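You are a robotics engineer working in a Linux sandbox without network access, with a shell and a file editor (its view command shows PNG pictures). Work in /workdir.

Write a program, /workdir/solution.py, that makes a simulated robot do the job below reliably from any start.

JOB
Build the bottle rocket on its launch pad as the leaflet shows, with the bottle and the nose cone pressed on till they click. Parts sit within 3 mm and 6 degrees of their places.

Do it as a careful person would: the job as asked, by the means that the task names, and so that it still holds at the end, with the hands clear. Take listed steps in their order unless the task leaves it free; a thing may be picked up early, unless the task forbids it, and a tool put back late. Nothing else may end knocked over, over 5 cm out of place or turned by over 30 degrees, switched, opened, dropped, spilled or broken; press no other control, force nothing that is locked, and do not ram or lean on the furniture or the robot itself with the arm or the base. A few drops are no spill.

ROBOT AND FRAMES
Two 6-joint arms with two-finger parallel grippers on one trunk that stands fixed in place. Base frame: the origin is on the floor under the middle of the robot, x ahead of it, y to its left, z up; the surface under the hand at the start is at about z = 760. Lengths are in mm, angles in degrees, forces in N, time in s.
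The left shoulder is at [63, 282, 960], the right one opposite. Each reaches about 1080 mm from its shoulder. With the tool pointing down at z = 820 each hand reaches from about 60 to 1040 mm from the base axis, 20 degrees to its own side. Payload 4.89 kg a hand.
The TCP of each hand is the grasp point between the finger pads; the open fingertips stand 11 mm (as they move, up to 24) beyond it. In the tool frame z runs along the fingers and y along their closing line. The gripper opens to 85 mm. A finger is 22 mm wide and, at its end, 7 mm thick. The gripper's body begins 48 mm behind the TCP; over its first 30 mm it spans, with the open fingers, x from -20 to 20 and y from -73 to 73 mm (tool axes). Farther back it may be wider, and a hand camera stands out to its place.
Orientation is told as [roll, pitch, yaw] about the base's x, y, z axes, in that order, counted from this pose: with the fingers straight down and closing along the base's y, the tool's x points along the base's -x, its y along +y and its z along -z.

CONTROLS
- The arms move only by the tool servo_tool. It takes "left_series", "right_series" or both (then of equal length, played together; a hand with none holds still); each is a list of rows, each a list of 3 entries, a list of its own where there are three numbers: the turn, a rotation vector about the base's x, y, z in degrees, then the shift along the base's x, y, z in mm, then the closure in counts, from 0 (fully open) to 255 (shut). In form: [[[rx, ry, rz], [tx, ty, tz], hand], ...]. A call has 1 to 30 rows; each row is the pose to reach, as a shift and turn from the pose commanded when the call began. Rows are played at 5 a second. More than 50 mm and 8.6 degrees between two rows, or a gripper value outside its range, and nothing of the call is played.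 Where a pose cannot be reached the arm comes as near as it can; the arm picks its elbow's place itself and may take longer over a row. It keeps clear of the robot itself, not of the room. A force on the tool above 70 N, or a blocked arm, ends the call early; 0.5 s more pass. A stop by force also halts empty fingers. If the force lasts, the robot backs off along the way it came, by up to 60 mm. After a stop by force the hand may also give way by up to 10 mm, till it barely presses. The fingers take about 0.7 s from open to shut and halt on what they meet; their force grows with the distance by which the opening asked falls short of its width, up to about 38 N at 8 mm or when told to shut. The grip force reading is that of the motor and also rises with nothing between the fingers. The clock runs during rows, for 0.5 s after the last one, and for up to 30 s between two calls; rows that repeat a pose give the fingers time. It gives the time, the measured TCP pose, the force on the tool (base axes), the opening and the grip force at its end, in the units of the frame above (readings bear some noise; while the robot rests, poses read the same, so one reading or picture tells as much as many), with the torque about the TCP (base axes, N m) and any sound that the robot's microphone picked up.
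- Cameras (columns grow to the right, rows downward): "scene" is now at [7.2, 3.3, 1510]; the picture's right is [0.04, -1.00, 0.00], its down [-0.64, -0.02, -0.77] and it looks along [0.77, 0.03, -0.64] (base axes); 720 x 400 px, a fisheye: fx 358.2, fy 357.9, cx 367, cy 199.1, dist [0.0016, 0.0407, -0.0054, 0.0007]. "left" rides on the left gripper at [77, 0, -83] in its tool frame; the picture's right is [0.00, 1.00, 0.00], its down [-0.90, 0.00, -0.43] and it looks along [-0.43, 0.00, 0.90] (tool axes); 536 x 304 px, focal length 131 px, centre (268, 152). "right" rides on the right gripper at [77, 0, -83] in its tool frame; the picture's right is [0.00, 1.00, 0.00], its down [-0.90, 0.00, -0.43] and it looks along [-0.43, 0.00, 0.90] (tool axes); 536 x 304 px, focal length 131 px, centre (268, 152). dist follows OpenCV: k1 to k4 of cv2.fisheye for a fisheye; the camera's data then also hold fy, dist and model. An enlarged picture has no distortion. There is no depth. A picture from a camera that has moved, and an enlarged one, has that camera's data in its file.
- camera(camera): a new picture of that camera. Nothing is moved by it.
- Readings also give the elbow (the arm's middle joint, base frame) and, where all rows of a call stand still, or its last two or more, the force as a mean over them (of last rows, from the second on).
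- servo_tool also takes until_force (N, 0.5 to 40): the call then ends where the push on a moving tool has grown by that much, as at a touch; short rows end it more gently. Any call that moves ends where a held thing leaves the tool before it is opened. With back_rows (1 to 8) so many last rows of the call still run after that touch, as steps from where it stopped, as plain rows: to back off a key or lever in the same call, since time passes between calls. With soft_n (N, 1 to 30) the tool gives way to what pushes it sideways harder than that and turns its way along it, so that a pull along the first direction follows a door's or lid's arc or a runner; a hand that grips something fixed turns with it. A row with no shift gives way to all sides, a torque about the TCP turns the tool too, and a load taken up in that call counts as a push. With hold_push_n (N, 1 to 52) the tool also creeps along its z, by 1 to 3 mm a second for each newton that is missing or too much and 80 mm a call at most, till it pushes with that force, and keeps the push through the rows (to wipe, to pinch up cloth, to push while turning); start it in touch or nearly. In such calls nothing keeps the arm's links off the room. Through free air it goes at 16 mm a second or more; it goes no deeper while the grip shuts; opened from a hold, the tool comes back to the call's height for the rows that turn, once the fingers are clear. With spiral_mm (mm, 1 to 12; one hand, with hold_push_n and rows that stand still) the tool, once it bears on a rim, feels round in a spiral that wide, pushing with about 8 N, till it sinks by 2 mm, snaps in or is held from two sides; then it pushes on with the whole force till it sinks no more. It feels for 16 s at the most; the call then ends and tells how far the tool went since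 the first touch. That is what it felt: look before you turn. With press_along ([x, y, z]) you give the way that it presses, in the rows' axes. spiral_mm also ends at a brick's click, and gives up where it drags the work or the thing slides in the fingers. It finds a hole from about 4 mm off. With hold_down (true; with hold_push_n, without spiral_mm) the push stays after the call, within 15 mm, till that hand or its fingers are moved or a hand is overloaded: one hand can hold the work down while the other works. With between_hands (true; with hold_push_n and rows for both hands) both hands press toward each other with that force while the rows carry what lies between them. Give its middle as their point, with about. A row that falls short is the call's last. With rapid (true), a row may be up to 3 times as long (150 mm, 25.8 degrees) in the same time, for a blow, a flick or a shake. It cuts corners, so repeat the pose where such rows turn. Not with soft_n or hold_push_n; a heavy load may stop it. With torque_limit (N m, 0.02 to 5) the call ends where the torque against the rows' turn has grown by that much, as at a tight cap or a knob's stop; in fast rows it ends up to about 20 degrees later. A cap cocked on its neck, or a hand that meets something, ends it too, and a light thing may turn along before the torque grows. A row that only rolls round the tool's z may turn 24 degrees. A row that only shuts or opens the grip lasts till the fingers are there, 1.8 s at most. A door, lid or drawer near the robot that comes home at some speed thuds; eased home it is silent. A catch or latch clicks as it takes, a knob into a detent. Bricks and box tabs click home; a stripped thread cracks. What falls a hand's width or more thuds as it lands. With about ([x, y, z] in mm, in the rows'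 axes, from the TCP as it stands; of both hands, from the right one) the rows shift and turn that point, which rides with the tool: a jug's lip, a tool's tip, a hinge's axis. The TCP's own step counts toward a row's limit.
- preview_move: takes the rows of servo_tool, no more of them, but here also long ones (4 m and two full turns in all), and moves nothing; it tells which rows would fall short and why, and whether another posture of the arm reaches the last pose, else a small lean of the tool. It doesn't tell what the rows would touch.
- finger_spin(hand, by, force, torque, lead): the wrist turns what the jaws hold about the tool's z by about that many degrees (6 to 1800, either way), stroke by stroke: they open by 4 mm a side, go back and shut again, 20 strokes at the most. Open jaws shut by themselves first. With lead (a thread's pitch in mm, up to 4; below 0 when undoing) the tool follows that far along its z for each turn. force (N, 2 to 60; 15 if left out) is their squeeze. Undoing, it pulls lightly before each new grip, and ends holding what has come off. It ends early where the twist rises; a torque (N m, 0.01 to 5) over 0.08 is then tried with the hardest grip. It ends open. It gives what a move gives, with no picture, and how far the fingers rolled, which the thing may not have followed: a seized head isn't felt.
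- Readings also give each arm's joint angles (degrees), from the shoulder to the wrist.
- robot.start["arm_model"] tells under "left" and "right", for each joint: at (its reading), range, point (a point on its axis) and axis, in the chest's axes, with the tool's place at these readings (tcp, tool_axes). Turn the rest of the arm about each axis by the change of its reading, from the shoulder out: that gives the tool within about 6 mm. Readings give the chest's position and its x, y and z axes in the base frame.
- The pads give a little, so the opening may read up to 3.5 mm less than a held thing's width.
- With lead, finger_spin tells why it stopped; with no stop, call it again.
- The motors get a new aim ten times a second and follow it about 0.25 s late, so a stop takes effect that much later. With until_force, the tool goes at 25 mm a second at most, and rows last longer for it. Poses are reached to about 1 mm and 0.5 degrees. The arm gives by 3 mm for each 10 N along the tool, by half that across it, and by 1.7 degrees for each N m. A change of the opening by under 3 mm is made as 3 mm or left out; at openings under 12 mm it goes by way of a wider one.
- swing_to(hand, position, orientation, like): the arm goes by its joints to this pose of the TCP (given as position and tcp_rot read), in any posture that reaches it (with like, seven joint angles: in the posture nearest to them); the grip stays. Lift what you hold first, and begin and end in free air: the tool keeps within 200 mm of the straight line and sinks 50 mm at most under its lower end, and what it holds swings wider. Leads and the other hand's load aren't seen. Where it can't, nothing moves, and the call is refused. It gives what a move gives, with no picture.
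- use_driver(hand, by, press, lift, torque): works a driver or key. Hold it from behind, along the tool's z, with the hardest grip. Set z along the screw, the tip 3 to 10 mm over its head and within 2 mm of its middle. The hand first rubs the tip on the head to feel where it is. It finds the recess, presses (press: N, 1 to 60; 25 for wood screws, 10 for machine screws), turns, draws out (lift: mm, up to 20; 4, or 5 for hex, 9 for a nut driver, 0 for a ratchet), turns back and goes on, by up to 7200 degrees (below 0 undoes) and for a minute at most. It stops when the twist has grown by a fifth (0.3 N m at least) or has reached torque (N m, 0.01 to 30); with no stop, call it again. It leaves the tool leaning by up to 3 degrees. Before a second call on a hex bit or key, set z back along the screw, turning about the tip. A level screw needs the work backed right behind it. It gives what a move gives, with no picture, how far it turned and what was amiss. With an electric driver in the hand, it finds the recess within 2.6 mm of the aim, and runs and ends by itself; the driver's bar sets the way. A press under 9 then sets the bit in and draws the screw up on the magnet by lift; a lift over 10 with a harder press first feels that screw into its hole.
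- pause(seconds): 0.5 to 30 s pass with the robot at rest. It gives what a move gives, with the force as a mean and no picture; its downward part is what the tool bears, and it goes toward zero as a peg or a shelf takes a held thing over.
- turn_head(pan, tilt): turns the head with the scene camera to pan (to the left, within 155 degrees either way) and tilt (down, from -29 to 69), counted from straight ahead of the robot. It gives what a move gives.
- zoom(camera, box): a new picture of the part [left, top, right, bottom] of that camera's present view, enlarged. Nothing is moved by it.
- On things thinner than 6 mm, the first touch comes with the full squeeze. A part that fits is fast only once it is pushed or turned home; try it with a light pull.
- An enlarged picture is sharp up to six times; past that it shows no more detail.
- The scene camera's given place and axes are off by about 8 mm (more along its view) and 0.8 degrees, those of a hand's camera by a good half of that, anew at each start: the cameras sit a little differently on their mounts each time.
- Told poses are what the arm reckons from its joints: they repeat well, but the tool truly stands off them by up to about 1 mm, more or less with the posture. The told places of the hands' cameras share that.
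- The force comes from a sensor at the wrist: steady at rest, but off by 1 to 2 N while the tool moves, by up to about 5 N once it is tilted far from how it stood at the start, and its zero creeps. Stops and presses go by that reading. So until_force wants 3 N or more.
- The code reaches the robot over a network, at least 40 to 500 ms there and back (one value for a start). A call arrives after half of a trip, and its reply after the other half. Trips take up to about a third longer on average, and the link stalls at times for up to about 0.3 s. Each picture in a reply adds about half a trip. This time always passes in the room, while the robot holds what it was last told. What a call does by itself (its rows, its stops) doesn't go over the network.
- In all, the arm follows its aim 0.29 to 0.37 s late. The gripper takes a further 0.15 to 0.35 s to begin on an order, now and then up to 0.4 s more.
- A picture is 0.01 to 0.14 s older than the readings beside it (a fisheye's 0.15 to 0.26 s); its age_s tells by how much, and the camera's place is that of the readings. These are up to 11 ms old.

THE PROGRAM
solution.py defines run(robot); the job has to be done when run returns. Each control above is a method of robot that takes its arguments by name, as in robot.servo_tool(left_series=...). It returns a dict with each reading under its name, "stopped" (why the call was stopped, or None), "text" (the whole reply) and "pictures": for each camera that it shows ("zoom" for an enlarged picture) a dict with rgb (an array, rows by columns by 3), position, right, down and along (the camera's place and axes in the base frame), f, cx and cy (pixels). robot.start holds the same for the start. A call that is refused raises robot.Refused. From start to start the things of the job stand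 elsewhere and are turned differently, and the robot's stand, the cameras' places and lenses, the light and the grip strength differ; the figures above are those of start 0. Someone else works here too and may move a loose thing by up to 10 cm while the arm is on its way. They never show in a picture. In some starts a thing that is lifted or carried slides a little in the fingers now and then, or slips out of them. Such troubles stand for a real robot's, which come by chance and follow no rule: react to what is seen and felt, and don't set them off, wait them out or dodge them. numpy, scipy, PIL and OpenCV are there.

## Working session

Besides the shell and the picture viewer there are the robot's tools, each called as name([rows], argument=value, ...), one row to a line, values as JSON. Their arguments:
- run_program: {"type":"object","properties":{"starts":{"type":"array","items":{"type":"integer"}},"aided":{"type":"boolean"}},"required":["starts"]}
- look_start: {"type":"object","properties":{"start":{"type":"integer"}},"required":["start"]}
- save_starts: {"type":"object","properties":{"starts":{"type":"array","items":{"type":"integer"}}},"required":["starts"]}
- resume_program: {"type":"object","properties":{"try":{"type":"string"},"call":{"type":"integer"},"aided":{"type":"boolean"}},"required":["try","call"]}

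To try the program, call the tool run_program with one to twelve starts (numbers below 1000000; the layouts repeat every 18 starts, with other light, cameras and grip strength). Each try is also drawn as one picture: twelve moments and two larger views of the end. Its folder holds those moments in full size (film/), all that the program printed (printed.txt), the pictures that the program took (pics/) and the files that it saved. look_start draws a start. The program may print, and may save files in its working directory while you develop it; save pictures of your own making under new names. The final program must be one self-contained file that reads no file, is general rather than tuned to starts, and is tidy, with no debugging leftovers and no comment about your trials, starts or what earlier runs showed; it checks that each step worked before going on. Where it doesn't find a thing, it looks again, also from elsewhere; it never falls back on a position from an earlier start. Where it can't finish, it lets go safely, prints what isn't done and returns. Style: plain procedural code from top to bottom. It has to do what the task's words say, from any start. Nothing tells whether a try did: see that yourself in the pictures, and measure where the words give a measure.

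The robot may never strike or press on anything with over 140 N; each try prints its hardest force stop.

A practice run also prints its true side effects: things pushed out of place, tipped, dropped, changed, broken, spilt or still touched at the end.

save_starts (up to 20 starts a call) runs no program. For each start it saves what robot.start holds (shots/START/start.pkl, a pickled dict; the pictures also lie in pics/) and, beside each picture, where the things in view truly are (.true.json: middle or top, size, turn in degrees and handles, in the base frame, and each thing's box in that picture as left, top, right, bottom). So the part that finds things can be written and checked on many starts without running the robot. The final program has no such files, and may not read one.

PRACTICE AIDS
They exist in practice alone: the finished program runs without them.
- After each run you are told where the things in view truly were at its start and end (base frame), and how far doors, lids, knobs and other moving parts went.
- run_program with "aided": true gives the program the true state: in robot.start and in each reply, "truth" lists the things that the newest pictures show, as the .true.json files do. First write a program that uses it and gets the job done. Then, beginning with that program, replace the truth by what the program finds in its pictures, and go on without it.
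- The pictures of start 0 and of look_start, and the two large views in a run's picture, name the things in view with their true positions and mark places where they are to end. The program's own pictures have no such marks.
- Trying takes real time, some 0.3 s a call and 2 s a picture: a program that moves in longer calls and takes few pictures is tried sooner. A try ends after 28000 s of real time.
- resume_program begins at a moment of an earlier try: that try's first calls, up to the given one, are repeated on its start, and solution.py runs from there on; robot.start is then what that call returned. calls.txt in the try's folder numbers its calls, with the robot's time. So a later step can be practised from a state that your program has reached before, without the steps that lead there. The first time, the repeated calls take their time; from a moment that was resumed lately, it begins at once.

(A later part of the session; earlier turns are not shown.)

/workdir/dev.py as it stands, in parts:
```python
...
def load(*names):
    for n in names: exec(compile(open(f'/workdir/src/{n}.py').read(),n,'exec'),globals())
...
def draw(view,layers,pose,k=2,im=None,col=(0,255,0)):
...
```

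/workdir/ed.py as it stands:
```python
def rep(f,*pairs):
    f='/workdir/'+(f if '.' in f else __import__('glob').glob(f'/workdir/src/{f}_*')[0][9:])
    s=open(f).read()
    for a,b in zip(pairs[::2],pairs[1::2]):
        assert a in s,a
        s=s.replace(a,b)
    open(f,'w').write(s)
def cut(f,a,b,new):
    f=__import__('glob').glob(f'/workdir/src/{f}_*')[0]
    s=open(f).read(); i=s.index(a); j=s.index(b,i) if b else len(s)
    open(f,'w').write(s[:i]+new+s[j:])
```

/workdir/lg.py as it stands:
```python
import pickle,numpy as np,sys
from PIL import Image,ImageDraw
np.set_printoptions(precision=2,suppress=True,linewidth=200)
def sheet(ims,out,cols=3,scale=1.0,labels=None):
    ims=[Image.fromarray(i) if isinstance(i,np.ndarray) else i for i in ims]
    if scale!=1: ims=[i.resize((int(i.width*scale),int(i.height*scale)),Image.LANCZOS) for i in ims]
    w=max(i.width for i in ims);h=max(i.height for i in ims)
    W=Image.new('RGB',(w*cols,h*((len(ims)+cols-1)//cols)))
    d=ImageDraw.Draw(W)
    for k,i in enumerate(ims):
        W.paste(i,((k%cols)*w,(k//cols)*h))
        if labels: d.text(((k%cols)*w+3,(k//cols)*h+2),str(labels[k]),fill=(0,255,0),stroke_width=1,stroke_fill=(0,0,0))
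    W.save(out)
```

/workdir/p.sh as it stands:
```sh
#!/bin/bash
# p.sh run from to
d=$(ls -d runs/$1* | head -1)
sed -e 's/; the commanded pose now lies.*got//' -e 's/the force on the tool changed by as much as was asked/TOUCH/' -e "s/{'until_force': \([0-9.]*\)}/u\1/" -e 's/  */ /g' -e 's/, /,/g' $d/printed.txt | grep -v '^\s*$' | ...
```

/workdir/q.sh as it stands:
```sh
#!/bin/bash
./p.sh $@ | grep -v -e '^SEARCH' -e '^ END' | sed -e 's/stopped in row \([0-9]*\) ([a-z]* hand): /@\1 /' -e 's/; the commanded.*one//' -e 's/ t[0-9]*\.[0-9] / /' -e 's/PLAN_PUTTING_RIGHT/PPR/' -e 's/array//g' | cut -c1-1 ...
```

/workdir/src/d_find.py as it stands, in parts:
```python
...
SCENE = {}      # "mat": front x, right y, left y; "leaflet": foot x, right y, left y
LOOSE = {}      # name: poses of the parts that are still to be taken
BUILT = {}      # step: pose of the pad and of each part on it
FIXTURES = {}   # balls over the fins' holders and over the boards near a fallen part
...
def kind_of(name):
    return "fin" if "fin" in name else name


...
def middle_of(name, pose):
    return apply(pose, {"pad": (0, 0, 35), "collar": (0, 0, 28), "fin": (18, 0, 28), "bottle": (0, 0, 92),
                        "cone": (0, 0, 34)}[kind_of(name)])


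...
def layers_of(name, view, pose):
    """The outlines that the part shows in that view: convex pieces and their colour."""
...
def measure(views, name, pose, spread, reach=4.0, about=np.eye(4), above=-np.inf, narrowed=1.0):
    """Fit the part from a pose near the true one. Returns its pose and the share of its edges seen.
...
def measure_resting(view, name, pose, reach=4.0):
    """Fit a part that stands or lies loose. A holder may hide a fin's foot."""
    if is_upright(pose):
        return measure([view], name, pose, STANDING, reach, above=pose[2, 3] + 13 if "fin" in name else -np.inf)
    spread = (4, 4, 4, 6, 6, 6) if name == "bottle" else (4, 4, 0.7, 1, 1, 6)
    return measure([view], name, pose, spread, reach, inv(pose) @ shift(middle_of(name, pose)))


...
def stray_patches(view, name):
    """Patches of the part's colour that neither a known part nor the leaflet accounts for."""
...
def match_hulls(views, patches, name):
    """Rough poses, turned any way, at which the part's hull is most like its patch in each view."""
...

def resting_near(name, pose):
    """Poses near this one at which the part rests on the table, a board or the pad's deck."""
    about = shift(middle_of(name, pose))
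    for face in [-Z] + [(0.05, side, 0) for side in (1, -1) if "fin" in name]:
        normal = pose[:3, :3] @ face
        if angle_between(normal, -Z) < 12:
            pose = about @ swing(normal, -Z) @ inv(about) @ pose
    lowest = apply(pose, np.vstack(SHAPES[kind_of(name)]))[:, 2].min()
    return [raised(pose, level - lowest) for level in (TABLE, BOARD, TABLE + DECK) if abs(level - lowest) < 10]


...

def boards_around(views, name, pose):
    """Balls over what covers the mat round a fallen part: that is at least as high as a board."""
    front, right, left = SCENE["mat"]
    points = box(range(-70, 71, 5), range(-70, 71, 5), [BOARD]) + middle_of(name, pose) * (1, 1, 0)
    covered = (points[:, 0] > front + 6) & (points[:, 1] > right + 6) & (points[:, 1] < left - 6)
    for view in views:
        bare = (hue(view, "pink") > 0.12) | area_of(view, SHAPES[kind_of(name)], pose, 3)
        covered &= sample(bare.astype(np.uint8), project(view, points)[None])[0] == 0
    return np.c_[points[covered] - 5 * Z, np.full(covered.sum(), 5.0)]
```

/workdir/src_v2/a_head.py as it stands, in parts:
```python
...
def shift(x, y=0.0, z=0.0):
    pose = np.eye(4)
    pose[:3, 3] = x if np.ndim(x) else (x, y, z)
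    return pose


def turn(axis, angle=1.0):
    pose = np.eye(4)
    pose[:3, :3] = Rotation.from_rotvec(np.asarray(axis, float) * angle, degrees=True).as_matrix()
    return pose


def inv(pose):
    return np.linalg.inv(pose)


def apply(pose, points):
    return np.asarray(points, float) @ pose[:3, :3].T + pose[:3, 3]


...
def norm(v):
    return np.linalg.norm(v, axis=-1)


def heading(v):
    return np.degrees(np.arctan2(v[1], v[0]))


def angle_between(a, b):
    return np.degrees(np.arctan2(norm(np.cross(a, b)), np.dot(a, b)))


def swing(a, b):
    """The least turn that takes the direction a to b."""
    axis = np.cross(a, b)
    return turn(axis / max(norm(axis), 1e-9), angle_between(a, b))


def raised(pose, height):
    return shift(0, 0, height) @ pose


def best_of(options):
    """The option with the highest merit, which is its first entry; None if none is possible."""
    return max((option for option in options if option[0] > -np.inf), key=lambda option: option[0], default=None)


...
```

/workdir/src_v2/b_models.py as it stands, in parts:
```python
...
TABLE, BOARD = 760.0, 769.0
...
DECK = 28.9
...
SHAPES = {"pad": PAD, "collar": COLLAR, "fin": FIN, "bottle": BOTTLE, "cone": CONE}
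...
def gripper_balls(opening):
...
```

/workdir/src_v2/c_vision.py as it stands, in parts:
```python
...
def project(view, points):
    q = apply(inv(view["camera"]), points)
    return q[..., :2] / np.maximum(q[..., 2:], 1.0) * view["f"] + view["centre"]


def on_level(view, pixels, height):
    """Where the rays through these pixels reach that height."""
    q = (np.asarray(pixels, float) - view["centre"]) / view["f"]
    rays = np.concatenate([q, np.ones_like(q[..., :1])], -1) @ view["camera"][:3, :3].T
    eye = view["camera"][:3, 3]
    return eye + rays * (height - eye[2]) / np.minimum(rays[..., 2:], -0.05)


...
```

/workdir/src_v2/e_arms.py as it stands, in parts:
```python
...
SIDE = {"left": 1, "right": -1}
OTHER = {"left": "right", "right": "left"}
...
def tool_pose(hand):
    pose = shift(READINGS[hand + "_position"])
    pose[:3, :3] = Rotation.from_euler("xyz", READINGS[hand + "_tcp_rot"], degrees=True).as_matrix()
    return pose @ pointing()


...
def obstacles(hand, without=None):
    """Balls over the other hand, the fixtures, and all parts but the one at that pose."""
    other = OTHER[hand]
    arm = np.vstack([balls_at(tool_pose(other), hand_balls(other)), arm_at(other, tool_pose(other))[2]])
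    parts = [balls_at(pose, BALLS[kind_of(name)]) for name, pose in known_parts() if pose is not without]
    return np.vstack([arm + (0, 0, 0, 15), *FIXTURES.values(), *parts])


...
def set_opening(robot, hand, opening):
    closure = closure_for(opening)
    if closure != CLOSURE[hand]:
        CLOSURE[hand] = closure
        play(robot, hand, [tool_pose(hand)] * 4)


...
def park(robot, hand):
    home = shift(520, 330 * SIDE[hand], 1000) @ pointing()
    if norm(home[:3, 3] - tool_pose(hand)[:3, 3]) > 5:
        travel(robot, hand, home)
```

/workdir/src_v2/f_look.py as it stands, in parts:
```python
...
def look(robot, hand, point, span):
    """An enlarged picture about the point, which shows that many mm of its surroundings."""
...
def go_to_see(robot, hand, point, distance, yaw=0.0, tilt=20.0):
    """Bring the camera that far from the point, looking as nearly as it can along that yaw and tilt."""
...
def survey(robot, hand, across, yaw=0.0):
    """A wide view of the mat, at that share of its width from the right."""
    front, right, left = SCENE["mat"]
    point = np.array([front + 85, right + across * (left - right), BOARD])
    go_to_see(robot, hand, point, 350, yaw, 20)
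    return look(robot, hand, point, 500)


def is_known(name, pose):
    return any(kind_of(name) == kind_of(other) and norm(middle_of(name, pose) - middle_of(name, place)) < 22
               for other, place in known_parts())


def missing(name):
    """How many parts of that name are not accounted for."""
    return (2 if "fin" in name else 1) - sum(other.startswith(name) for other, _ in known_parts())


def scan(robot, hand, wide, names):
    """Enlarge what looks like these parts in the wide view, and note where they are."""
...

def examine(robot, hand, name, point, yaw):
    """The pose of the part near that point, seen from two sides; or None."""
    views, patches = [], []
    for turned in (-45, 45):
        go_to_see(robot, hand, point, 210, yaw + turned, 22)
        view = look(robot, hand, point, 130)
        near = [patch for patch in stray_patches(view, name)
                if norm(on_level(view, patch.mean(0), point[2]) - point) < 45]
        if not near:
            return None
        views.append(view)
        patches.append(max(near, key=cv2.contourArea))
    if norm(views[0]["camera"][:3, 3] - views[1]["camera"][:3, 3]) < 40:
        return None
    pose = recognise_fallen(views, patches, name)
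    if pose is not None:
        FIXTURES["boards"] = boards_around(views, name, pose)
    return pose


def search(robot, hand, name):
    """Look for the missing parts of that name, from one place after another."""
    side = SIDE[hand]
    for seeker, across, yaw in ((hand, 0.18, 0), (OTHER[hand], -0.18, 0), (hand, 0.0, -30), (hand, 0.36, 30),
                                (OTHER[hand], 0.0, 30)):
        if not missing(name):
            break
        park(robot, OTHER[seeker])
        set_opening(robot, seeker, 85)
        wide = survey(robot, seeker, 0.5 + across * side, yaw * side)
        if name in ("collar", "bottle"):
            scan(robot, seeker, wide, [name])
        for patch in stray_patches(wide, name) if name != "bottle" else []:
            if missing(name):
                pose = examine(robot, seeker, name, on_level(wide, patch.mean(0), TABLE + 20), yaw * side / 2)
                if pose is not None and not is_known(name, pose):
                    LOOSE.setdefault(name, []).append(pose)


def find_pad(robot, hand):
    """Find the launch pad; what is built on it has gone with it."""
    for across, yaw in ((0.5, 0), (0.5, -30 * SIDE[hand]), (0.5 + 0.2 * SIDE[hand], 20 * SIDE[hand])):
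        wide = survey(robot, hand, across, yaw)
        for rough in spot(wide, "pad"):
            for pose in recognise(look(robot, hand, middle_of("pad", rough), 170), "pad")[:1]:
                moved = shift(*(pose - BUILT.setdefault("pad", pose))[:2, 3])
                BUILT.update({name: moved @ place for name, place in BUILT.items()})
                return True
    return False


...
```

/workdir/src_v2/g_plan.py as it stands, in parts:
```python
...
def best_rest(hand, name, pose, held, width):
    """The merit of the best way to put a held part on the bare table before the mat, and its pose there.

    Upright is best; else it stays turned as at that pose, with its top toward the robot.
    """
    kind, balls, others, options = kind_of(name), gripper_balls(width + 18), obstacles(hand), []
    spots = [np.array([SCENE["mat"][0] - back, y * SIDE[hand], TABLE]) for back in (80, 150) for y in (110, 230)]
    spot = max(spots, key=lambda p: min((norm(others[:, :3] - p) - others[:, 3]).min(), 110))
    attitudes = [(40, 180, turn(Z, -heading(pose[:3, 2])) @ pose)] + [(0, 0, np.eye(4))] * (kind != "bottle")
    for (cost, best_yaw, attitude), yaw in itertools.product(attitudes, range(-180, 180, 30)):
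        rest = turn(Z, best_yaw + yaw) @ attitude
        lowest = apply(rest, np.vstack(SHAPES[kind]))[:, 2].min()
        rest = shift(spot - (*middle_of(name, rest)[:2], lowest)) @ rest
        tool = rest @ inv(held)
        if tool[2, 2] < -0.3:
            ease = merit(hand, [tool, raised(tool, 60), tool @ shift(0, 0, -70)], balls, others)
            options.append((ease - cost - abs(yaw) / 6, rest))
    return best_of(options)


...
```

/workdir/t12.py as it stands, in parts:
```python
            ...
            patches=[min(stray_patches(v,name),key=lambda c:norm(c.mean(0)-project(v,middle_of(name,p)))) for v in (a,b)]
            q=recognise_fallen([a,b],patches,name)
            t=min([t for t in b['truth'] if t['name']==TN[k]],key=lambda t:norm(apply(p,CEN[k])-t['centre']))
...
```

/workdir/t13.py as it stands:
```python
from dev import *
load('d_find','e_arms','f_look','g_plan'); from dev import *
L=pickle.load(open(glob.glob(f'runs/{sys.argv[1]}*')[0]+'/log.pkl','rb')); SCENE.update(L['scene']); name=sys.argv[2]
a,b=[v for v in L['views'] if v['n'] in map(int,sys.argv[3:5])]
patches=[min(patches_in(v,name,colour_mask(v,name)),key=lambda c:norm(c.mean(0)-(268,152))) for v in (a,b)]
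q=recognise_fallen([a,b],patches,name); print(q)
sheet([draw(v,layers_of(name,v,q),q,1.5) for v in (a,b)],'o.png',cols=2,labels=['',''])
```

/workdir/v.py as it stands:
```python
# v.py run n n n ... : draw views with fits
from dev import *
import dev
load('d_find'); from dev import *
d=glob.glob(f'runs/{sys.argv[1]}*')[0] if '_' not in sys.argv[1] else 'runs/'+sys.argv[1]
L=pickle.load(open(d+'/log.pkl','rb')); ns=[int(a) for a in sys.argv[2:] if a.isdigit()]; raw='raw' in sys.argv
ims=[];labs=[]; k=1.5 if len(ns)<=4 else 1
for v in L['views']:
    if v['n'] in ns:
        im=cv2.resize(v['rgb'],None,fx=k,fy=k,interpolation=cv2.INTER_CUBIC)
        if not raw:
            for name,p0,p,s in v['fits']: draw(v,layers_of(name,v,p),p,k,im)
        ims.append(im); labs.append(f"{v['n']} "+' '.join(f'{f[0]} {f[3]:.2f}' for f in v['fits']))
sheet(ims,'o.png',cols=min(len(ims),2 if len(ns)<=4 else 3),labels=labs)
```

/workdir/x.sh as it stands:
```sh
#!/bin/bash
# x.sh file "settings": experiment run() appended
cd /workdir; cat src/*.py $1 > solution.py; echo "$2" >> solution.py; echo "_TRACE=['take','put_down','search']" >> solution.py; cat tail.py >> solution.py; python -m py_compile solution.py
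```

```bash
cd /workdir; cat > /tmp/e.py <<'EOF'
from ed import *
cut('d','def resting_near','def boards_around','''def lowest_point(name, pose):
    return apply(pose, np.vstack(SHAPES[kind_of(name)]))[:, 2].min()


def resting_near(name, pose):
    """Poses near this one at which the part rests on the table, a board or the pad's deck."""
    about = shift(middle_of(name, pose))
    for face in [-Z] + [(0.05, side, 0) for side in (1, -1) if "fin" in name]:
        normal = pose[:3, :3] @ face
        if angle_between(normal, -Z) < 12:
            pose = about @ swing(normal, -Z) @ inv(about) @ pose
    lowest = lowest_point(name, pose)
    return [raised(pose, level - lowest) for level in (TABLE, BOARD, TABLE + DECK) if abs(level - lowest) < 10]


def measure_freely(views, name, pose):
    """Fit a part that may lie any way. Returns the fit's merit, in which upright counts as likelier, and the pose."""
    for reach in (6, 2):
        pose, share = measure(views, name, pose, (5, 5, 5, 15, 15, 15), reach, shift(middle_of(name, np.eye(4))))
    if share < 0.5 or lowest_point(name, pose) < TABLE - 10:
        return -np.inf, pose
    return share + 0.1 * pose[2, 2] * (name == "collar"), pose


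def recognise_fallen(views, guesses, name):
    """The exact pose of a part that may lie any way, from two close views; or None."""
    best = best_of(measure_freely(views, name, pose) for pose in guesses)
    if best is None:
        return None
    if name == "collar":
        best = best_of([best, measure_freely(views, name, best[1] @ shift(0, 0, 45) @ turn(X, 180))])
    options = []
    for bonus, pose in [(0, best[1])] + [(0.1, pose) for pose in resting_near(name, best[1])]:
        fits = [measure_resting(view, name, pose) for view in views]
        options.append((bonus + np.mean([share for _, share in fits]), max(fits, key=lambda f: f[1])[0]))
    print("    rest", [round(float(o[0]), 2) for o in options])  # DEV
    return best_of(options)[1]


''')
cut('f','def examine','def find_pad','''def examine(robot, hand, name, point, yaw):
    """The pose of the part near that point, seen from two sides; or None."""
    views, patches, guesses = [], [], []
    for turned in (-45, 45):
        go_to_see(robot, hand, point, 210, yaw + turned, 22)
        view = look(robot, hand, point, 140)
        near = [patch for patch in stray_patches(view, name)
                if norm(on_level(view, patch.mean(0), point[2]) - point) < 45]
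        views.append(view)
        patches += sorted(near, key=cv2.contourArea)[-1:]
        guesses += spot(view, name) if name == "collar" else []
        if not (patches or guesses):
            return None
    if norm(views[0]["camera"][:3, 3] - views[1]["camera"][:3, 3]) < 40:
        return None
    if len(patches) == 2:
        guesses += match_hulls(views, patches, name)
    pose = recognise_fallen(views, guesses, name)
    if pose is not None:
        FIXTURES["boards"] = boards_around(views, name, pose)
    return pose


def search(robot, hand, name):
    """Look for the missing parts of that name, from one place after another."""
    side, lost_at = SIDE[hand], tool_pose(hand)[:3, 3]
    for seeker, across, yaw in ((hand, 0.18, 0), (OTHER[hand], -0.18, 0), (hand, 0.0, -30), (hand, 0.36, 30),
                                (OTHER[hand], 0.0, 30)):
        if not missing(name):
            break
        park(robot, OTHER[seeker])
        set_opening(robot, seeker, 85)
        wide = survey(robot, seeker, 0.5 + across * side, yaw * side)
        if name == "bottle":
            scan(robot, seeker, wide, [name])
            continue
        points = [on_level(wide, patch.mean(0), TABLE + 20) for patch in stray_patches(wide, name)]
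        points += [middle_of(name, pose) for pose in spot(wide, name)[:1] if name == "collar"]
        for point in sorted(points, key=lambda p: norm(p - lost_at)):
            pose = examine(robot, seeker, name, point, yaw * side / 2) if missing(name) else None
            if pose is not None and not is_known(name, pose):
                LOOSE.setdefault(name, []).append(pose)


''')
cut('g','    Upright is best','        tool = rest @ inv(held)','''    Upright is best. Else it stays turned as at that pose, or is laid over if that is on its head,
    with its top toward the robot.
    """
    kind, balls, others, options = kind_of(name), gripper_balls(width + 18), obstacles(hand), []
    spots = [np.array([SCENE["mat"][0] - back, y * SIDE[hand], TABLE]) for back in (80, 150) for y in (110, 230)]
    spot = max(spots, key=lambda p: min((norm(others[:, :3] - p) - others[:, 3]).min(), 110))
    lying = [pose @ inv(held) @ turn(Y, angle) @ held for angle in (90, -90)] if pose[2, 2] < -0.9 else [pose]
    attitudes = [(40, 180, turn(Z, -heading(p[:3, 2])) @ p) for p in lying] + [(0, 0, np.eye(4))] * (kind != "bottle")
    for (cost, best_yaw, attitude), yaw in itertools.product(attitudes, range(-180, 180, 30)):
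        rest = turn(Z, best_yaw + yaw) @ attitude
        rest = shift(spot - (*middle_of(name, rest)[:2], lowest_point(name, rest))) @ rest
''')
rep('t12.py','recognise_fallen([a,b],patches,name)','recognise_fallen([a,b],match_hulls([a,b],patches,name),name)')
rep('t13.py','recognise_fallen([a,b],patches,name)','recognise_fallen([a,b],match_hulls([a,b],patches,name),name)')
EOF
PYTHONPATH=. python /tmp/e.py; python t12.py 021 2>&1 | grep flip; ./x.sh x1.py "TEST='collar'; TRIALS=5; TILT=35; SEED=0"
```

```text
   flip [0.79, 0.73, 0.73] axis [-0.39  0.92 -0.  ] [-0.39  0.92 -0.  ]
   flip [0.84, 0.66, 0.66] axis [-0.39  0.92 -0.  ] [-0.39  0.92 -0.  ]
   flip [0.87, 0.69, 0.69] axis [-0.39  0.92 -0.  ] [-0.39  0.92 -0.  ]
   flip [0.86, 0.68, 0.69] axis [-0.39  0.92 -0.  ] [-0.39  0.92 -0.  ]
```

run_program(starts=[13,14,6], aided=true)

```text
start 13: the program ran to its end; ended at 528 s after 234 calls; force stops 0; side effects: none; picture: runs/022_start13/film.png
truly, at the start (base frame, mm): launch pad middle [757.0, -19.0, 802.0], turned -101.0 degrees; fin collar middle [717.0, 205.0, 791.0], turned -90.0 degrees; rocket fin middle [802.0, 265.0, 800.0], turned 0.0 degrees; rocket fin middle [802.0, 225.0, 800.0], turned 0.0 degrees; rocket fin middle [802.0, 185.0, 800.0], turned 0.0 degrees; rocket fin middle [802.0, 145.0, 800.0], turned 0.0 degrees; rocket bottle middle [835.0, -206.0, 794.0], turned 32.0 degrees; nose cone middle [728.0, -167.0, 805.0], turned -90.0 degrees; short bottle sleeve middle [725.0, 405.0, 804.0], turned -90.0 degrees; rocket second parts board middle [760.0, -205.0, 772.0], turned -90.0 degrees; rocket first parts board middle [760.0, 205.0, 770.0], turned -90.0 degrees; glue gun switch middle [765.0, -416.0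, 846.0], turned to -12.0 degrees (shut -12.0, open 12.0); tall bottle sleeve middle [725.0, 535.0, 817.0], turned -90.0 degrees; plain bank tube middle [855.0, 410.0, 810.0], turned -90.0 degrees; hot glue stick middle [765.0, -486.0, 865.0], turned 0.0 degrees; hot glue gun middle [765.0, -446.0, 815.0], turned 90.0 degrees
truly, at the end (base frame, mm): launch pad middle [757.0, -19.0, 802.0], turned -101.0 degrees; fin collar middle [604.0, 111.0, 787.0], turned 90.0 degrees; rocket fin middle [802.0, 265.0, 800.0], turned 0.0 degrees; rocket fin middle [802.0, 225.0, 800.0], turned 0.0 degrees; rocket fin middle [802.0, 185.0, 800.0], turned 0.0 degrees; rocket fin middle [802.0, 145.0, 800.0], turned 0.0 degrees; rocket bottle middle [835.0, -206.0, 794.0], turned 32.0 degrees; nose cone middle [728.0, -167.0, 805.0], turned -90.0 degrees; rocket first parts board middle [760.0, 205.0, 770.0], turned -90.0 degrees; short bottle sleeve middle [725.0, 405.0, 804.0], turned -90.0 degrees; glue gun switch middle [765.0, -416.0, 846.0], turned to -12.0 degrees (shut -12.0, open 12.0); hot glue gun middle [765.0, -446.0, 815.0], turned 90.0 degrees; glue gun trigger middle [765.0, -455.0, 804.0], slid to -0.0 (shut 0.0, open 10.0); plain bank tube middle [855.0, 410.0, 810.0], turned -90.0 degrees; rocket second parts board middle [760.0, -205.0, 772.0], turned -90.0 degrees; leaflet middle [970.0, -40.0, 893.0], turned -90.0 degrees
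truly, parts that move: glue gun switch turns from -12 (shut) to 12 (open) degrees: -12 at the start, -12 to -12 on the way, -12 at the end; glue gun trigger slides from 0 (shut) to 10 (open) mm: -0 at the start, -0 to -0 on the way, -0 at the end
1.2/0 stopped in row 8 (left hand): the force on the tool changed by as much as was asked; the commanded pose now lies on the row's line, as far along as the tool got 
    see#230 collar [625.6 109.5 784.9 -86.1  88.4] moved[ 0.4 -0.9 -0.3] share 0.58 err[-0.9 -1.4 -1.5  2.9] tilt90
  #231 t520.2 l n3 {'until_force': 5} p[606.6, 114.3, 794.7] r[-27.9, 29.0, -13.7] F[1.3, 0.2, -1.5] w71.2/0 stopped in row 3 (left hand): the force on the tool changed by as much as was asked; the commanded pose now lies on the row's line, as far along as the tool got 
  #232 t522.6 l n5  p[606.7, 114.4, 795.2] r[-27.9, 29.0, -13.7] F[1.6, 0.1, -0.8] w60.8/31  
  #233 t525.0 l n5  p[606.6, 114.2, 794.7] r[-27.9, 29.0, -13.7] F[1.0, 0.1, -1.9] w71.2/0  
  #234 t527.8 l n9  p[643.3, 138.7, 848.5] r[-27.9, 29.0, -13.7] F[1.3, -0.1, -3.0] w71.2/0  
TAKE left collar 52.6 -> False
                                                                                                                                                                                                                                                                                                                                                                                                                                                                                                                                                                                                                                                                                                                                                                                                                                                                                                                                                                                                                                                                                                                                                                                                                                                                                                                                     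                                                                                                                                                                                                                       END ['pad'] 234 [ok1#27] [ok1#48] [ok1#69] [ok1#90] col5#147 take!#164 take!#177 take!#190 take!#202 take!#215 take!#234 [FAIL7#234]

start 14: the program ran to its end; ended at 102 s after 60 calls; force stops 0; side effects: none; picture: runs/022_start14/film.png
truly, at the start (base frame, mm): launch pad middle [772.0, -51.0, 802.0], turned -83.0 degrees; fin collar middle [762.0, 131.0, 791.0], turned 31.0 degrees; rocket fin middle [858.0, 196.0, 800.0], turned -10.0 degrees; rocket fin middle [851.0, 156.0, 800.0], turned -10.0 degrees; rocket fin middle [844.0, 117.0, 800.0], turned -10.0 degrees; rocket fin middle [837.0, 77.0, 800.0], turned -10.0 degrees; rocket bottle middle [859.0, -248.0, 794.0], turned -124.0 degrees; nose cone middle [775.0, -246.0, 805.0], turned -85.0 degrees; short bottle sleeve middle [775.0, 355.0, 804.0], turned -90.0 degrees; rocket first parts board middle [806.0, 144.0, 770.0], turned -100.0 degrees
truly, at the end (base frame, mm): launch pad middle [772.0, -51.0, 802.0], turned -83.0 degrees; fin collar middle [807.0, 149.0, 796.0], turned 121.0 degrees; rocket fin middle [858.0, 196.0, 800.0], turned -10.0 degrees; rocket fin middle [855.0, 156.0, 800.0], turned -11.0 degrees; rocket fin middle [845.0, 115.0, 800.0], turned -10.0 degrees; rocket fin middle [837.0, 77.0, 800.0], turned -10.0 degrees; rocket bottle middle [859.0, -248.0, 794.0], turned -124.0 degrees; nose cone middle [775.0, -246.0, 805.0], turned -85.0 degrees; short bottle sleeve middle [775.0, 355.0, 804.0], turned -90.0 degrees; tall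 bottle sleeve middle [775.0, 485.0, 817.0], turned -90.0 degrees; glue gun switch middle [815.0, -466.0, 846.0], turned to -12.0 degrees (shut -12.0, open 12.0); rocket second parts board middle [810.0, -281.0, 772.0], turned -85.0 degrees; hot glue stick middle [815.0, -536.0, 865.0], turned 0.0 degrees; hot glue gun middle [815.0, -496.0, 815.0], turned 90.0 degrees; rocket first parts board middle [806.0, 144.0, 770.0], turned -100.0 degrees; plain bank tube middle [905.0, 360.0, 810.0], turned -90.0 degrees
truly, parts that move: glue gun switch turns from -12 (shut) to 12 (open) degrees: -12 at the start, -12 to -12 on the way, -12 at the end; glue gun trigger slides from 0 (shut) to 10 (open) mm: -0 at the start, -0 to -0 on the way, -0 at the end
0.2, -1.2] w58.8/34  
  #51 t82.5 l n5  p[783.0, 158.8, 854.2] r[-44.2, 58.2, 5.5] F[0.5, 0.1, -0.8] w71.2/0  
  #52 t84.6 l n0 {'seconds': 1.5} p[783.0, 158.7, 854.2] r[-44.2, 58.2, 5.5] F[0.5, 0.0, -0.8] w71.2/0  
DROPPED 1 0.0
  #53 t86.9 l n5  p[783.0, 158.7, 854.2] r[-44.2, 58.2, 5.5] F[0.4, 0.3, -0.8] w85.2/0  
  #54 t90.5 l n14  p[797.9, 71.9, 1037.7] r[-0.2, -15.2, -0.1] F[0.1, -0.1, -0.8] w85.2/0  
  #56 t93.2 l n8  p[828.1, 141.3, 916.9] r[0.2, -17.0, -44.9] F[-0.4, -0.6, -0.1] w85.2/0  
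  #58 t97.2 l n14  p[828.4, 168.6, 917.9] r[-0.1, -16.8, 44.9] F[-0.4, -1.4, -0.7] w85.2/0  
    rest [0.86, 0.67, 0.96]
    fallen#57 collar [789.1 136.6 795.9 -59.1  89.2] ny-0.66 share 0.85 err[ 1.2 -0.5  0.3 -0.1] tilt90
SEARCH left collar -> None
PLAN_STEP left collar -> None
PLAN_PUTTING_RIGHT left collar -> None
  #60 t102.3 l n13  p[520.0, 329.3, 1000.3] r[0.0, -0.1, 0.1] F[-0.2, -0.2, -0.1] w85.2/0  
PLAN_PUTTING_RIGHT right collar -> None
                                                                                                                                                                                                                                                                                                                                                                                                                                                                                                                                                                                                                                                                                                                                                                                                                                                                                                                                                                                                                                                                                                                                                                                                                                                                                                                                                                                                                                                                                                                                                            END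 ['pad'] 60 [ok1#28] [ok1#49] [FAIL1#60]

start 6: the program ran to its end; ended at 314 s after 167 calls; force stops 0; side effects: rocket pad is still touched; picture: runs/022_start6/film.png
truly, at the start (base frame, mm): launch pad middle [867.0, 30.0, 802.0], turned -84.0 degrees; fin collar middle [811.0, 176.0, 791.0], turned 139.0 degrees; rocket fin middle [891.0, 301.0, 800.0], turned 1.0 degrees; rocket fin middle [892.0, 262.0, 800.0], turned 1.0 degrees; rocket fin middle [893.0, 222.0, 800.0], turned 1.0 degrees; rocket fin middle [894.0, 182.0, 800.0], turned 1.0 degrees; rocket bottle middle [830.0, -212.0, 794.0], turned 81.0 degrees; nose cone middle [828.0, -117.0, 805.0], turned -90.0 degrees; glue gun switch middle [865.0, -366.0, 846.0], turned to -12.0 degrees (shut -12.0, open 12.0); hot glue stick middle [865.0, -436.0, 865.0], turned 0.0 degrees; hot glue gun middle [865.0, -396.0, 815.0], turned 90.0 degrees; rocket second parts board middle [860.0, -155.0, 772.0], turned -90.0 degrees; hot glue stick middle [977.0, -395.0, 813.0], turned 61.0 degrees; short bottle sleeve middle [825.0, 455.0, 804.0], turned -90.0 degrees; rocket first parts board middle [851.0, 240.0, 770.0], turned -89.0 degrees; hot glue stick middle [995.0, -426.0, 813.0], turned 180.0 degrees
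truly, at the end (base frame, mm): launch pad middle [867.0, 30.0, 802.0], turned -84.0 degrees; fin collar middle [832.0, 130.0, 790.0], turned 145.0 degrees; rocket fin middle [891.0, 301.0, 800.0], turned 1.0 degrees; rocket fin middle [892.0, 262.0, 800.0], turned 1.0 degrees; rocket fin middle [893.0, 222.0, 800.0], turned 1.0 degrees; rocket fin middle [894.0, 182.0, 800.0], turned 1.0 degrees; rocket bottle middle [830.0, -212.0, 794.0], turned 81.0 degrees; nose cone middle [828.0, -117.0, 805.0], turned -90.0 degrees; rocket first parts board middle [851.0, 240.0, 770.0], turned -89.0 degrees; leaflet middle [1070.0, 10.0, 893.0], turned -90.0 degrees; rocket second parts board middle [860.0, -155.0, 772.0], turned -90.0 degrees; short bottle sleeve middle [825.0, 455.0, 804.0], turned -90.0 degrees; glue gun switch middle [865.0, -366.0, 846.0], turned to -12.0 degrees (shut -12.0, open 12.0); hot glue stick middle [865.0, -436.0, 865.0], turned 0.0 degrees; plain bank tube middle [955.0, 460.0, 810.0], turned -90.0 degrees; hot glue gun middle [865.0, -396.0, 815.0], turned 90.0 degrees
truly, parts that move: glue gun switch turns from -12 (shut) to 12 (open) degrees: -12 at the start, -12 to -12 on the way, -12 at the end; glue gun trigger slides from 0 (shut) to 10 (open) mm: -0 at the start, -0 to -0 on the way, -0 at the end
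 [0.96, 1.08, 0.58]
    fallen#161 collar [819.9 110.7 790.7 -35.6  90. ] ny-0.89 share 0.94 err[ 1.  -1.   0.7 -0.6] tilt90
SEARCH left collar -> None
PLAN_STEP left collar -> None
PLAN_PUTTING_RIGHT left collar -> (array([ 5.5, -5.5, 19.5]), array([-0.6,  0.6,  0.5]), 52.6)
  #164 t305.7 l n5  p[848.0, 142.5, 918.1] r[0.0, -16.9, 44.7] F[-0.5, -0.2, 0.4] w71.0/0  
  #165 t311.2 l n24  p[829.0, 90.0, 861.6] r[-10.4, 31.0, -119.4] F[-1.0, 0.5, 0.7] w71.0/0  
  #166 t312.5 l n3  p[826.9, 85.4, 856.7] r[-19.6, 28.4, -135.1] F[-1.1, 0.5, 0.8] w71.0/0  
  #167 t314.2 l n5 {'until_force': 6} p[829.3, 93.3, 846.1] r[-19.4, 28.9, -135.3] F[-0.8, 0.8, 2.3] w71.0/0 stopped in row 3 (left hand): the force on the tool changed by as much as was asked; the commanded pose now lies on the row's line, as far along as the tool got 
TAKE left collar 52.6 -> False
                                                                                                                                                                                                                                                                                                                                                                                                                                                                                                                                                                                                                                                                                                                                                                                                                                                                                                                                                                                                                                                                                                                                                                                                                                                                                                                                                                                                                                                                                                                                                            END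 ['pad'] 167 [ok1#27] [ok1#48] [ok1#69] [ok1#90] thud#92 take!#104 take!#114 take!#125 take!#135 take!#146 take!#156 take!#167 [FAIL7#167]
```

```bash
cd /workdir; ./q.sh 022_start13 120 166 | grep -v -e 'rest \[' | cut -c1-150; echo; ./q.sh 022_start6 90 115 | grep -v -e 'rest \[' | cut -c1-150
```

```text
 #120 l n11 p[800.1,-187.5,918.5] r[0.3,-29.1,5.0] F[-1.0,1.1,0.6] w85.2/0 
 fallen: none
 #122 l n12 p[845.7,-285.7,911.1] r[-0.1,-52.9,-60.0] F[-0.2,0.8,-1.7] w85.2/0 
 #125 l n20 p[743.1,234.4,1037.7] r[-0.1,-15.1,30.0] F[-1.0,0.0,0.8] w85.2/0 
 #127 l n10 p[682.2,206.1,917.4] r[0.2,-17.0,-30.1] F[-1.2,0.5,0.3] w85.2/0 
 #129 l n14 p[675.6,232.6,917.8] r[-0.1,-16.9,60.0] F[-0.4,0.6,1.1] w85.2/0 
 fallen: none
 #131 l n14 p[617.0,210.8,918.1] r[0.0,-16.7,-29.9] F[-0.2,0.6,-0.4] w85.2/0 
 #133 l n14 p[609.7,236.8,917.8] r[-0.2,-17.1,59.8] F[-0.5,1.0,1.2] w85.2/0 
 fallen#132 collar [593.8 210.1 805.8 5.9 179. ] ny0.01 share 0.62 err[-0.4 -2.3 1.3 -0.1] tilt180
PLAN_STEP left collar -> None
PPR left collar -> (([ 5.5,5.5,19.5]),([-0.6,-0.6,0.5]),52.6)
 #135 l n5 p[609.7,236.8,917.8] r[-0.2,-17.1,60.3] F[-0.7,0.7,1.0] w71.2/0 
 #136 l n19 p[647.7,166.4,821.8] r[-2.1,59.6,-41.2] F[1.2,2.3,1.5] w71.2/0 
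 #137 l n5 u6 p[624.1,185.6,804.5] r[-2.1,59.8,-40.6] F[2.3,2.1,1.3] w71.2/0 
 see#138 collar [594.1 211.1 806.1 6.2 179.4] moved[0.2 1.1 0.3] share 0.90 err[-0.2 -0.8 1.6 0.2] tilt180
 #139 l n2 p[623.6,187.7,803.2] r[-1.0,60.7,-39.7] F[1.7,2.5,1.2] w71.2/0 
 #140 l n8 u5 p[599.7,206.9,786.6] r[-0.4,60.4,-39.2] F[2.0,2.3,1.2] w71.2/0 
 see#141 collar [594.6 210.8 805.9 6.1 179.2] moved[ 0.6 -0.3 -0.1] share 0.99 err[ 0.4 -1.1 1.4 0.1] tilt180
 #142 l n2 u5 p[600.4,205.7,786.6] r[-0.5,60.4,-39.2] F[1.6,2.5,0.9] w71.2/0 
 #143 l n5 p[600.5,205.7,786.6] r[-0.5,60.4,-39.2] F[1.6,2.4,1.3] w52.4/27 
 #144 l n6 p[600.1,205.9,811.3] r[-0.5,60.4,-39.2] F[1.4,2.5,0.5] w52.4/27 
 #145 l n4 p[600.6,205.6,846.1] r[-0.2,61.0,-39.0] F[1.6,2.2,0.0] w52.4/27 
TAKE left collar 52.6 -> True
 #146 l n24 p[607.3,110.2,844.6] r[0.1,-29.1,180.0] F[0.7,0.5,-1.5] w52.4/27 
 held#147 collar [628.5 109. 833. -89.3 89. ] moved[ 1.6 -1.2 -4.1] share 0.91 err[ 0. -0.9 0.4 1.7] tilt89
 #148 l n9 u4 p[604.9,110.3,806.5] r[-3.8,-27.1,-178.2] F[0.7,0.6,-0.6] w52.4/27 
 #149 l n20 u3 p[605.1,110.5,798.6] r[-3.8,-27.1,-177.6] F[0.5,0.5,0.2] w52.4/26 @12 TOUCH 
 #150 l n5 p[605.1,110.5,798.6] r[-3.8,-27.1,-177.7] F[0.5,0.3,-0.2] w70.8/0 
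 #151 l n8 p[636.3,107.2,860.8] r[-3.8,-27.1,-177.6] F[0.8,0.3,-1.5] w70.8/0 
PUT_DOWN left -> None
 #152 l n5 p[636.4,107.2,860.7] r[-3.8,-27.1,-177.7] F[0.4,0.4,-1.4] w84.8/0 
 #153 l n24 p[728.2,123.4,1018.1] r[4.0,-9.8,-20.1] F[-0.6,0.6,0.1] w84.8/0 
 #154 l n4 p[739.7,126.5,1037.7] r[0.1,-15.0,-0.3] F[-0.9,0.8,-0.2] w84.8/0 
 #156 l n8 p[623.7,99.1,917.8] r[-0.1,-17.0,-44.9] F[-0.3,0.6,-0.9] w84.8/0 
 #158 l n14 p[623.3,128.0,917.5] r[0.1,-16.8,45.0] F[-1.0,0.8,0.8] w84.8/0 
 fallen#157 collar [626.2 112.2 780.4 -86.2 86.9] ny0.60 share 0.60 err[-0.2 1.3 -5.3 2.8] tilt90
PLAN_STEP left collar -> None
PPR left collar -> (([ 5.8,5.8,27.8]),([-0.6,-0.6,-0.4]),52.6)
 #160 l n5 p[623.3,128.0,917.4] r[0.1,-16.8,44.9] F[-1.6,0.8,0.7] w70.8/0 
 #161 l n8 p[572.4,122.8,855.5] r[-8.8,-21.8,3.3] F[-0.7,0.4,0.2] w70.8/0 
 #162 l n5 u6 p[585.1,117.8,823.4] r[-8.8,-21.7,3.3] F[-1.1,0.6,-0.1] w70.8/0 
 see#163 collar [629.3 109.8 780.6 -84.3 86.6] moved[ 3.1 -2.4 0.1] share 0.29 err[ 2.9 -1.7 -5.1 4.7] tilt90
 #164 l n7 p[562.7,125.4,878.6] r[-8.7,-21.3,3.3] F[-0.8,0.7,-1.0] w70.8/0 
TAKE left collar 52.6 -> False
 #165 l n5 p[562.7,125.4,878.6] r[-8.7,-21.3,3.3] F[-0.5,0.4,-0.7] w84.8/0 
 #166 l n9 p[739.6,125.7,1037.0] r[0.0,-15.1,0.0] F[-1.1,0.6,-0.5] w84.8/0 

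 #90 l n4 p[825.7,183.3,866.0] r[0.0,-11.7,-34.1] F[0.5,-0.5,-0.2] w58.8/30 
TAKE left collar 58.7 -> True
 #91 l n4 p[836.6,121.4,896.8] r[-2.3,-3.9,-42.3] F[0.7,-0.5,0.0] w58.8/31 
 #92 l n5 p[836.6,121.6,896.9] r[-2.3,-3.9,-42.3] F[0.6,-0.5,0.5] w70.3/0 {'heard': 'thud'}
 #93 l n0 {'seconds': 1.5} p[836.6,121.6,896.9] r[-2.3,-3.9,-42.3] F[0.7,-0.6,0.5] w70.3/0 
DROPPED 3 0.35590414826763295
 #94 l n5 p[836.6,121.6,896.9] r[-2.3,-3.9,-42.3] F[0.5,-0.7,0.3] w85.0/0 
 #95 l n8 p[840.3,168.2,1037.6] r[0.0,-15.0,-0.4] F[-0.1,-0.4,0.5] w85.0/0 
 #97 l n8 p[847.6,114.9,917.8] r[-0.2,-17.1,-44.7] F[0.7,-0.3,0.6] w85.0/0 
 #99 l n14 p[847.8,142.1,918.1] r[0.0,-16.9,45.2] F[-0.3,-0.5,0.5] w85.0/0 
 fallen#98 collar [819.8 110.7 790.7 144.4 90. ] ny0.89 share 0.88 err[ 0.9 -1. 0.8 -0.6] tilt90
PLAN_STEP left collar -> None
PPR left collar -> (([-5.5,5.5,19.5]),([ 0.6,-0.6,0.5]),52.6)
 #101 l n5 p[848.1,142.0,917.8] r[0.0,-16.9,45.1] F[-0.4,-0.4,0.7] w71.0/0 
 #102 l n24 p[829.0,90.2,862.2] r[-10.7,31.1,-119.9] F[-0.9,-0.1,1.0] w71.0/0 
 #103 l n3 p[827.1,85.4,856.4] r[-20.0,28.5,-135.2] F[-0.7,0.3,0.8] w71.0/0 
 #104 l n5 u6 p[828.2,93.4,846.2] r[-19.6,28.5,-135.1] F[-1.9,0.3,2.1] w71.0/0 @3 TOUCH 
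TAKE left collar 52.6 -> False
 #105 l n5 p[828.1,92.6,846.3] r[-19.6,28.5,-135.1] F[-1.0,-0.1,1.0] w85.0/0 
 #106 l n21 p[840.7,168.2,1037.1] r[0.1,-14.8,-0.3] F[0.1,-0.3,0.3] w85.0/0 
 #108 l n8 p[847.7,114.9,917.5] r[0.0,-17.1,-44.8] F[0.4,-0.6,0.5] w85.0/0 
 #110 l n14 p[847.2,141.8,917.9] r[-0.1,-17.1,45.0] F[-0.4,-0.4,0.5] w85.0/0 
 fallen#109 collar [819.9 110.8 790.7 -35.6 89.9] ny-0.88 share 0.88 err[ 1. -0.9 0.7 -0.6] tilt90
PLAN_STEP left collar -> None
PPR left collar -> (([ 5.5,-5.5,19.5]),([-0.6,0.6,0.5]),52.6)
 #112 l n5 p[847.2,141.8,918.0] r[-0.1,-17.1,45.0] F[-0.8,-0.2,0.5] w71.0/0 
 #113 l n5 p[826.9,85.4,856.9] r[19.8,-28.5,44.5] F[-1.0,0.1,0.7] w71.0/0 
 #114 l n5 u6 p[829.3,93.1,845.7] r[19.4,-28.5,44.6] F[-1.8,0.2,2.5] w71.0/0 @3 TOUCH 
TAKE left collar 52.6 -> False
 #115 l n5 p[828.3,93.1,846.0] r[19.5,-28.5,45.1] F[-1.1,0.0,0.8] w85.0/0 
```

```bash
cd /workdir; python - <<'EOF'
import pickle
for r in ('022_start13','022_start14','022_start6'):
    L=pickle.load(open(f'runs/{r}/log.pkl','rb')); print(r,[v['n'] for v in L['views']][-24:])
EOF
python v.py 022_start6 98 100 raw; cp o.png o1.png; python v.py 022_start14 57 59 raw; python -c "
from PIL import Image
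a,b=Image.open('o1.png'),Image.open('o.png'); c=Image.new('RGB',(a.width,a.height+b.height)); c.paste(a,(0,0)); c.paste(b,(0,a.height)); c.save('o.png')"
```

```text
022_start13 [157, 159, 163, 167, 169, 171, 176, 181, 183, 185, 189, 193, 195, 197, 201, 205, 207, 209, 214, 219, 221, 223, 227, 230]
022_start14 [2, 3, 5, 6, 8, 10, 11, 12, 13, 14, 15, 16, 21, 24, 34, 36, 38, 42, 45, 55, 57, 59]
022_start6 [79, 83, 86, 96, 98, 100, 107, 109, 111, 117, 119, 121, 128, 130, 132, 138, 140, 142, 149, 151, 153, 159, 161, 163]
```

```bash
cd /workdir; python v.py 022_start6 98 100 raw; cp o.png o1.png; python v.py 022_start13 157 159 ; cp o.png o2.png;  python v.py 022_start14 57 59 raw; python -c "
from PIL import Image
a,b,d=Image.open('o1.png'),Image.open('o.png'),Image.open('o2.png'); c=Image.new('RGB',(a.width,a.height*3)); c.paste(a,(0,0)); c.paste(b,(0,a.height)); c.paste(d,(0,2*a.height)); c.resize((1340,1140)).save('o.png')"; ./q.sh 022_start13 93 120 | grep -v -e '^ #'
```

```text
DROPPED 3 0.0
 fallen: none
 fallen: none
 fallen: none
 fallen: none
```

View /workdir/o.png

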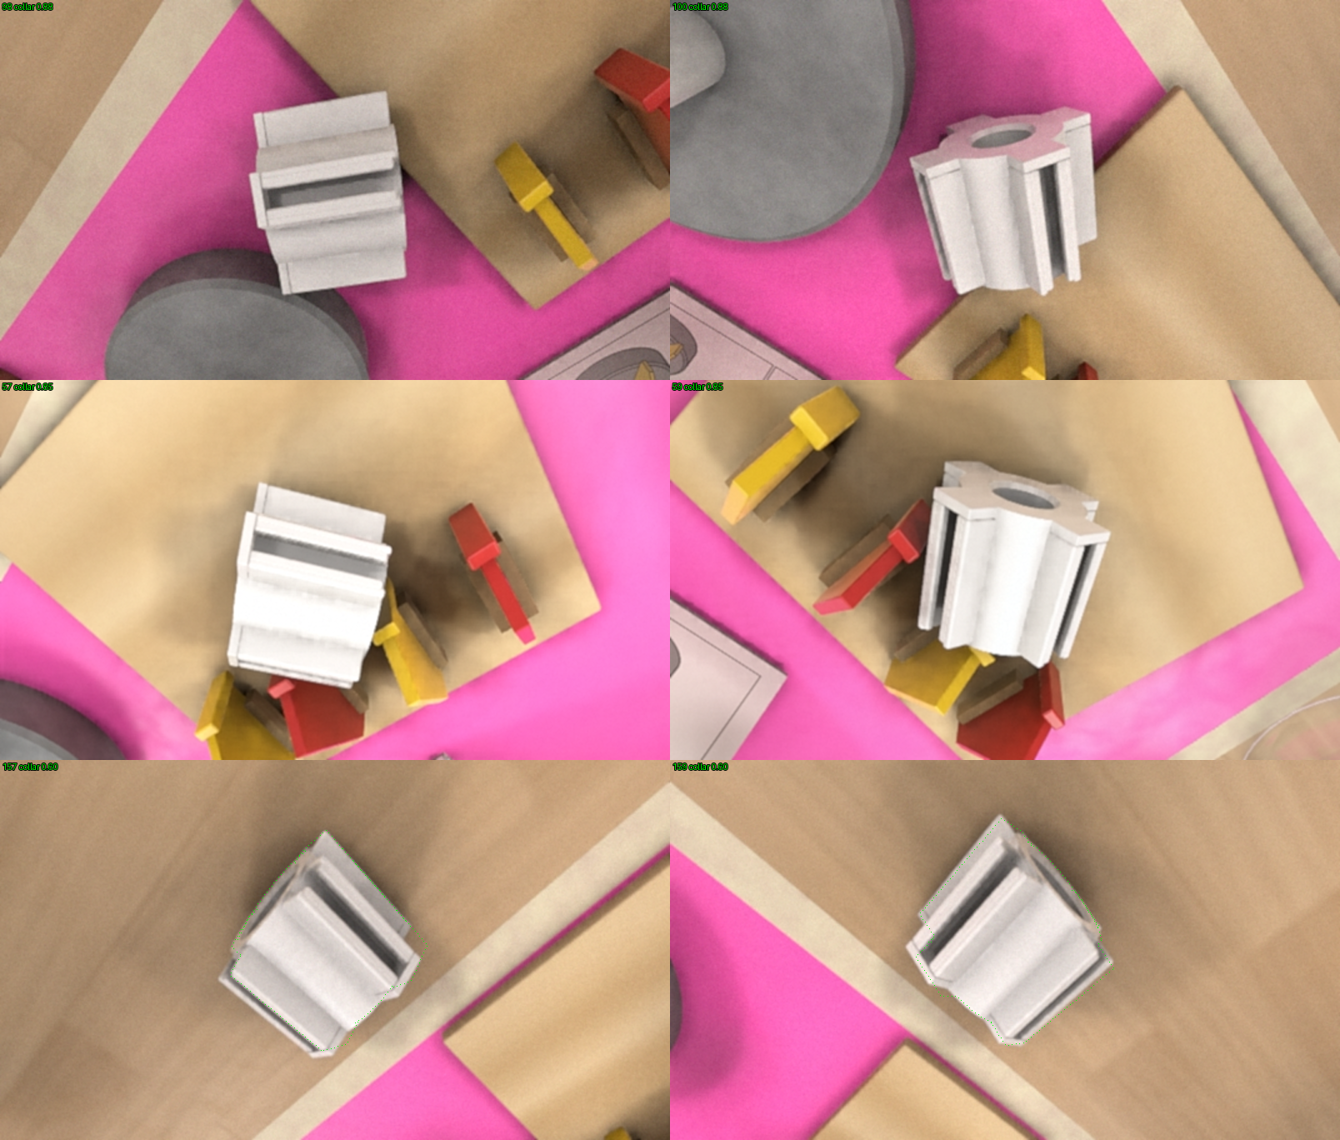

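```bash
cd /workdir; cat > t15.py <<'EOF'
# offline: all close pairs whose centre is near the true part
from dev import *
load('d_find','e_arms','f_look','g_plan'); from dev import *
import dev
TN={'fin':'rocket fin','cone':'nose cone','collar':'fin collar'}; CEN={'collar': (0, 0, 22.5), 'fin': (24.1, 0, 31), 'cone': (0, 0, 36)}
name=sys.argv[2]; k=kind_of(name); ims=[];labs=[]; dev.print=lambda *a:0
lo,hi=map(int,sys.argv[3:5]) if len(sys.argv)>4 else (0,9999)
for d in sorted(glob.glob(f'runs/{sys.argv[1]}*')):
    L=pickle.load(open(d+'/log.pkl','rb')); SCENE.update(L['scene']); BUILT.clear(); BUILT['pad']=L['built']['pad']; V=L['views']
    for a,b in zip(V,V[1:]):
        if not(lo<=a['n']<=hi and b['n']-a['n']<=3 and a['hand']==b['hand'] and a['opening']>83 and 70<abs(heading((inv(a['tool'])@b['tool'])[:3,0])) and a['f']>300 and b['f']>300): continue
        T=[t for t in b['truth'] if t['name']==TN[k] and all(norm(project(v,t['centre'])-(268,152))<110 for v in (a,b))]
        if not T: continue
        t=T[0]; pt=np.array(t['centre'],float)
        patches=[p for v in (a,b) for p in sorted([p for p in stray_patches(v,name) if norm(on_level(v,p.mean(0),pt[2])-pt)<45],key=cv2.contourArea)[-1:]]
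        g=[p for v in (a,b) for p in spot(v,name) if name=='collar']+(match_hulls([a,b],patches,name) if len(patches)==2 else [])
        q=recognise_fallen([a,b],g,name)
        print(d[-7:],a['n'],t['centre'],t['tilt'],len(patches),q is not None and (apply(q,CEN[k])-t['centre'],round(angle_between(q[:3,2],Z)),round(measure([a,b],name,q,[.01]*6,1)[1],2)))
        for v in (a,b):
            im=v['rgb'].copy() if q is None else draw(v,layers_of(name,v,q),q,1)
            for c in stray_patches(v,name): cv2.polylines(im,[c.astype(np.int32)],True,(0,0,255))
            ims.append(im); labs.append(str(v['n']))
sheet(ims[:12],'o.png',cols=3 if len(ims)>4 else 2,labels=labs[:12])
EOF
python t15.py 022_start13 collar 93 185
```

```text
start13 132 [594.0, 212.0, 782.0] 180 2 (array([-0.36, -2.28,  1.28]), 179, 0.62)
start13 157 [604.0, 111.0, 787.0] 90 2 (array([-0.23,  1.34, -5.35]), 87, 0.6)
start13 169 [604.0, 111.0, 787.0] 90 2 (array([-0.83, -0.89, -1.87]), 88, 0.65)
start13 183 [604.0, 111.0, 787.0] 90 2 (array([-0.89, -0.88, -1.71]), 88, 0.61)
```

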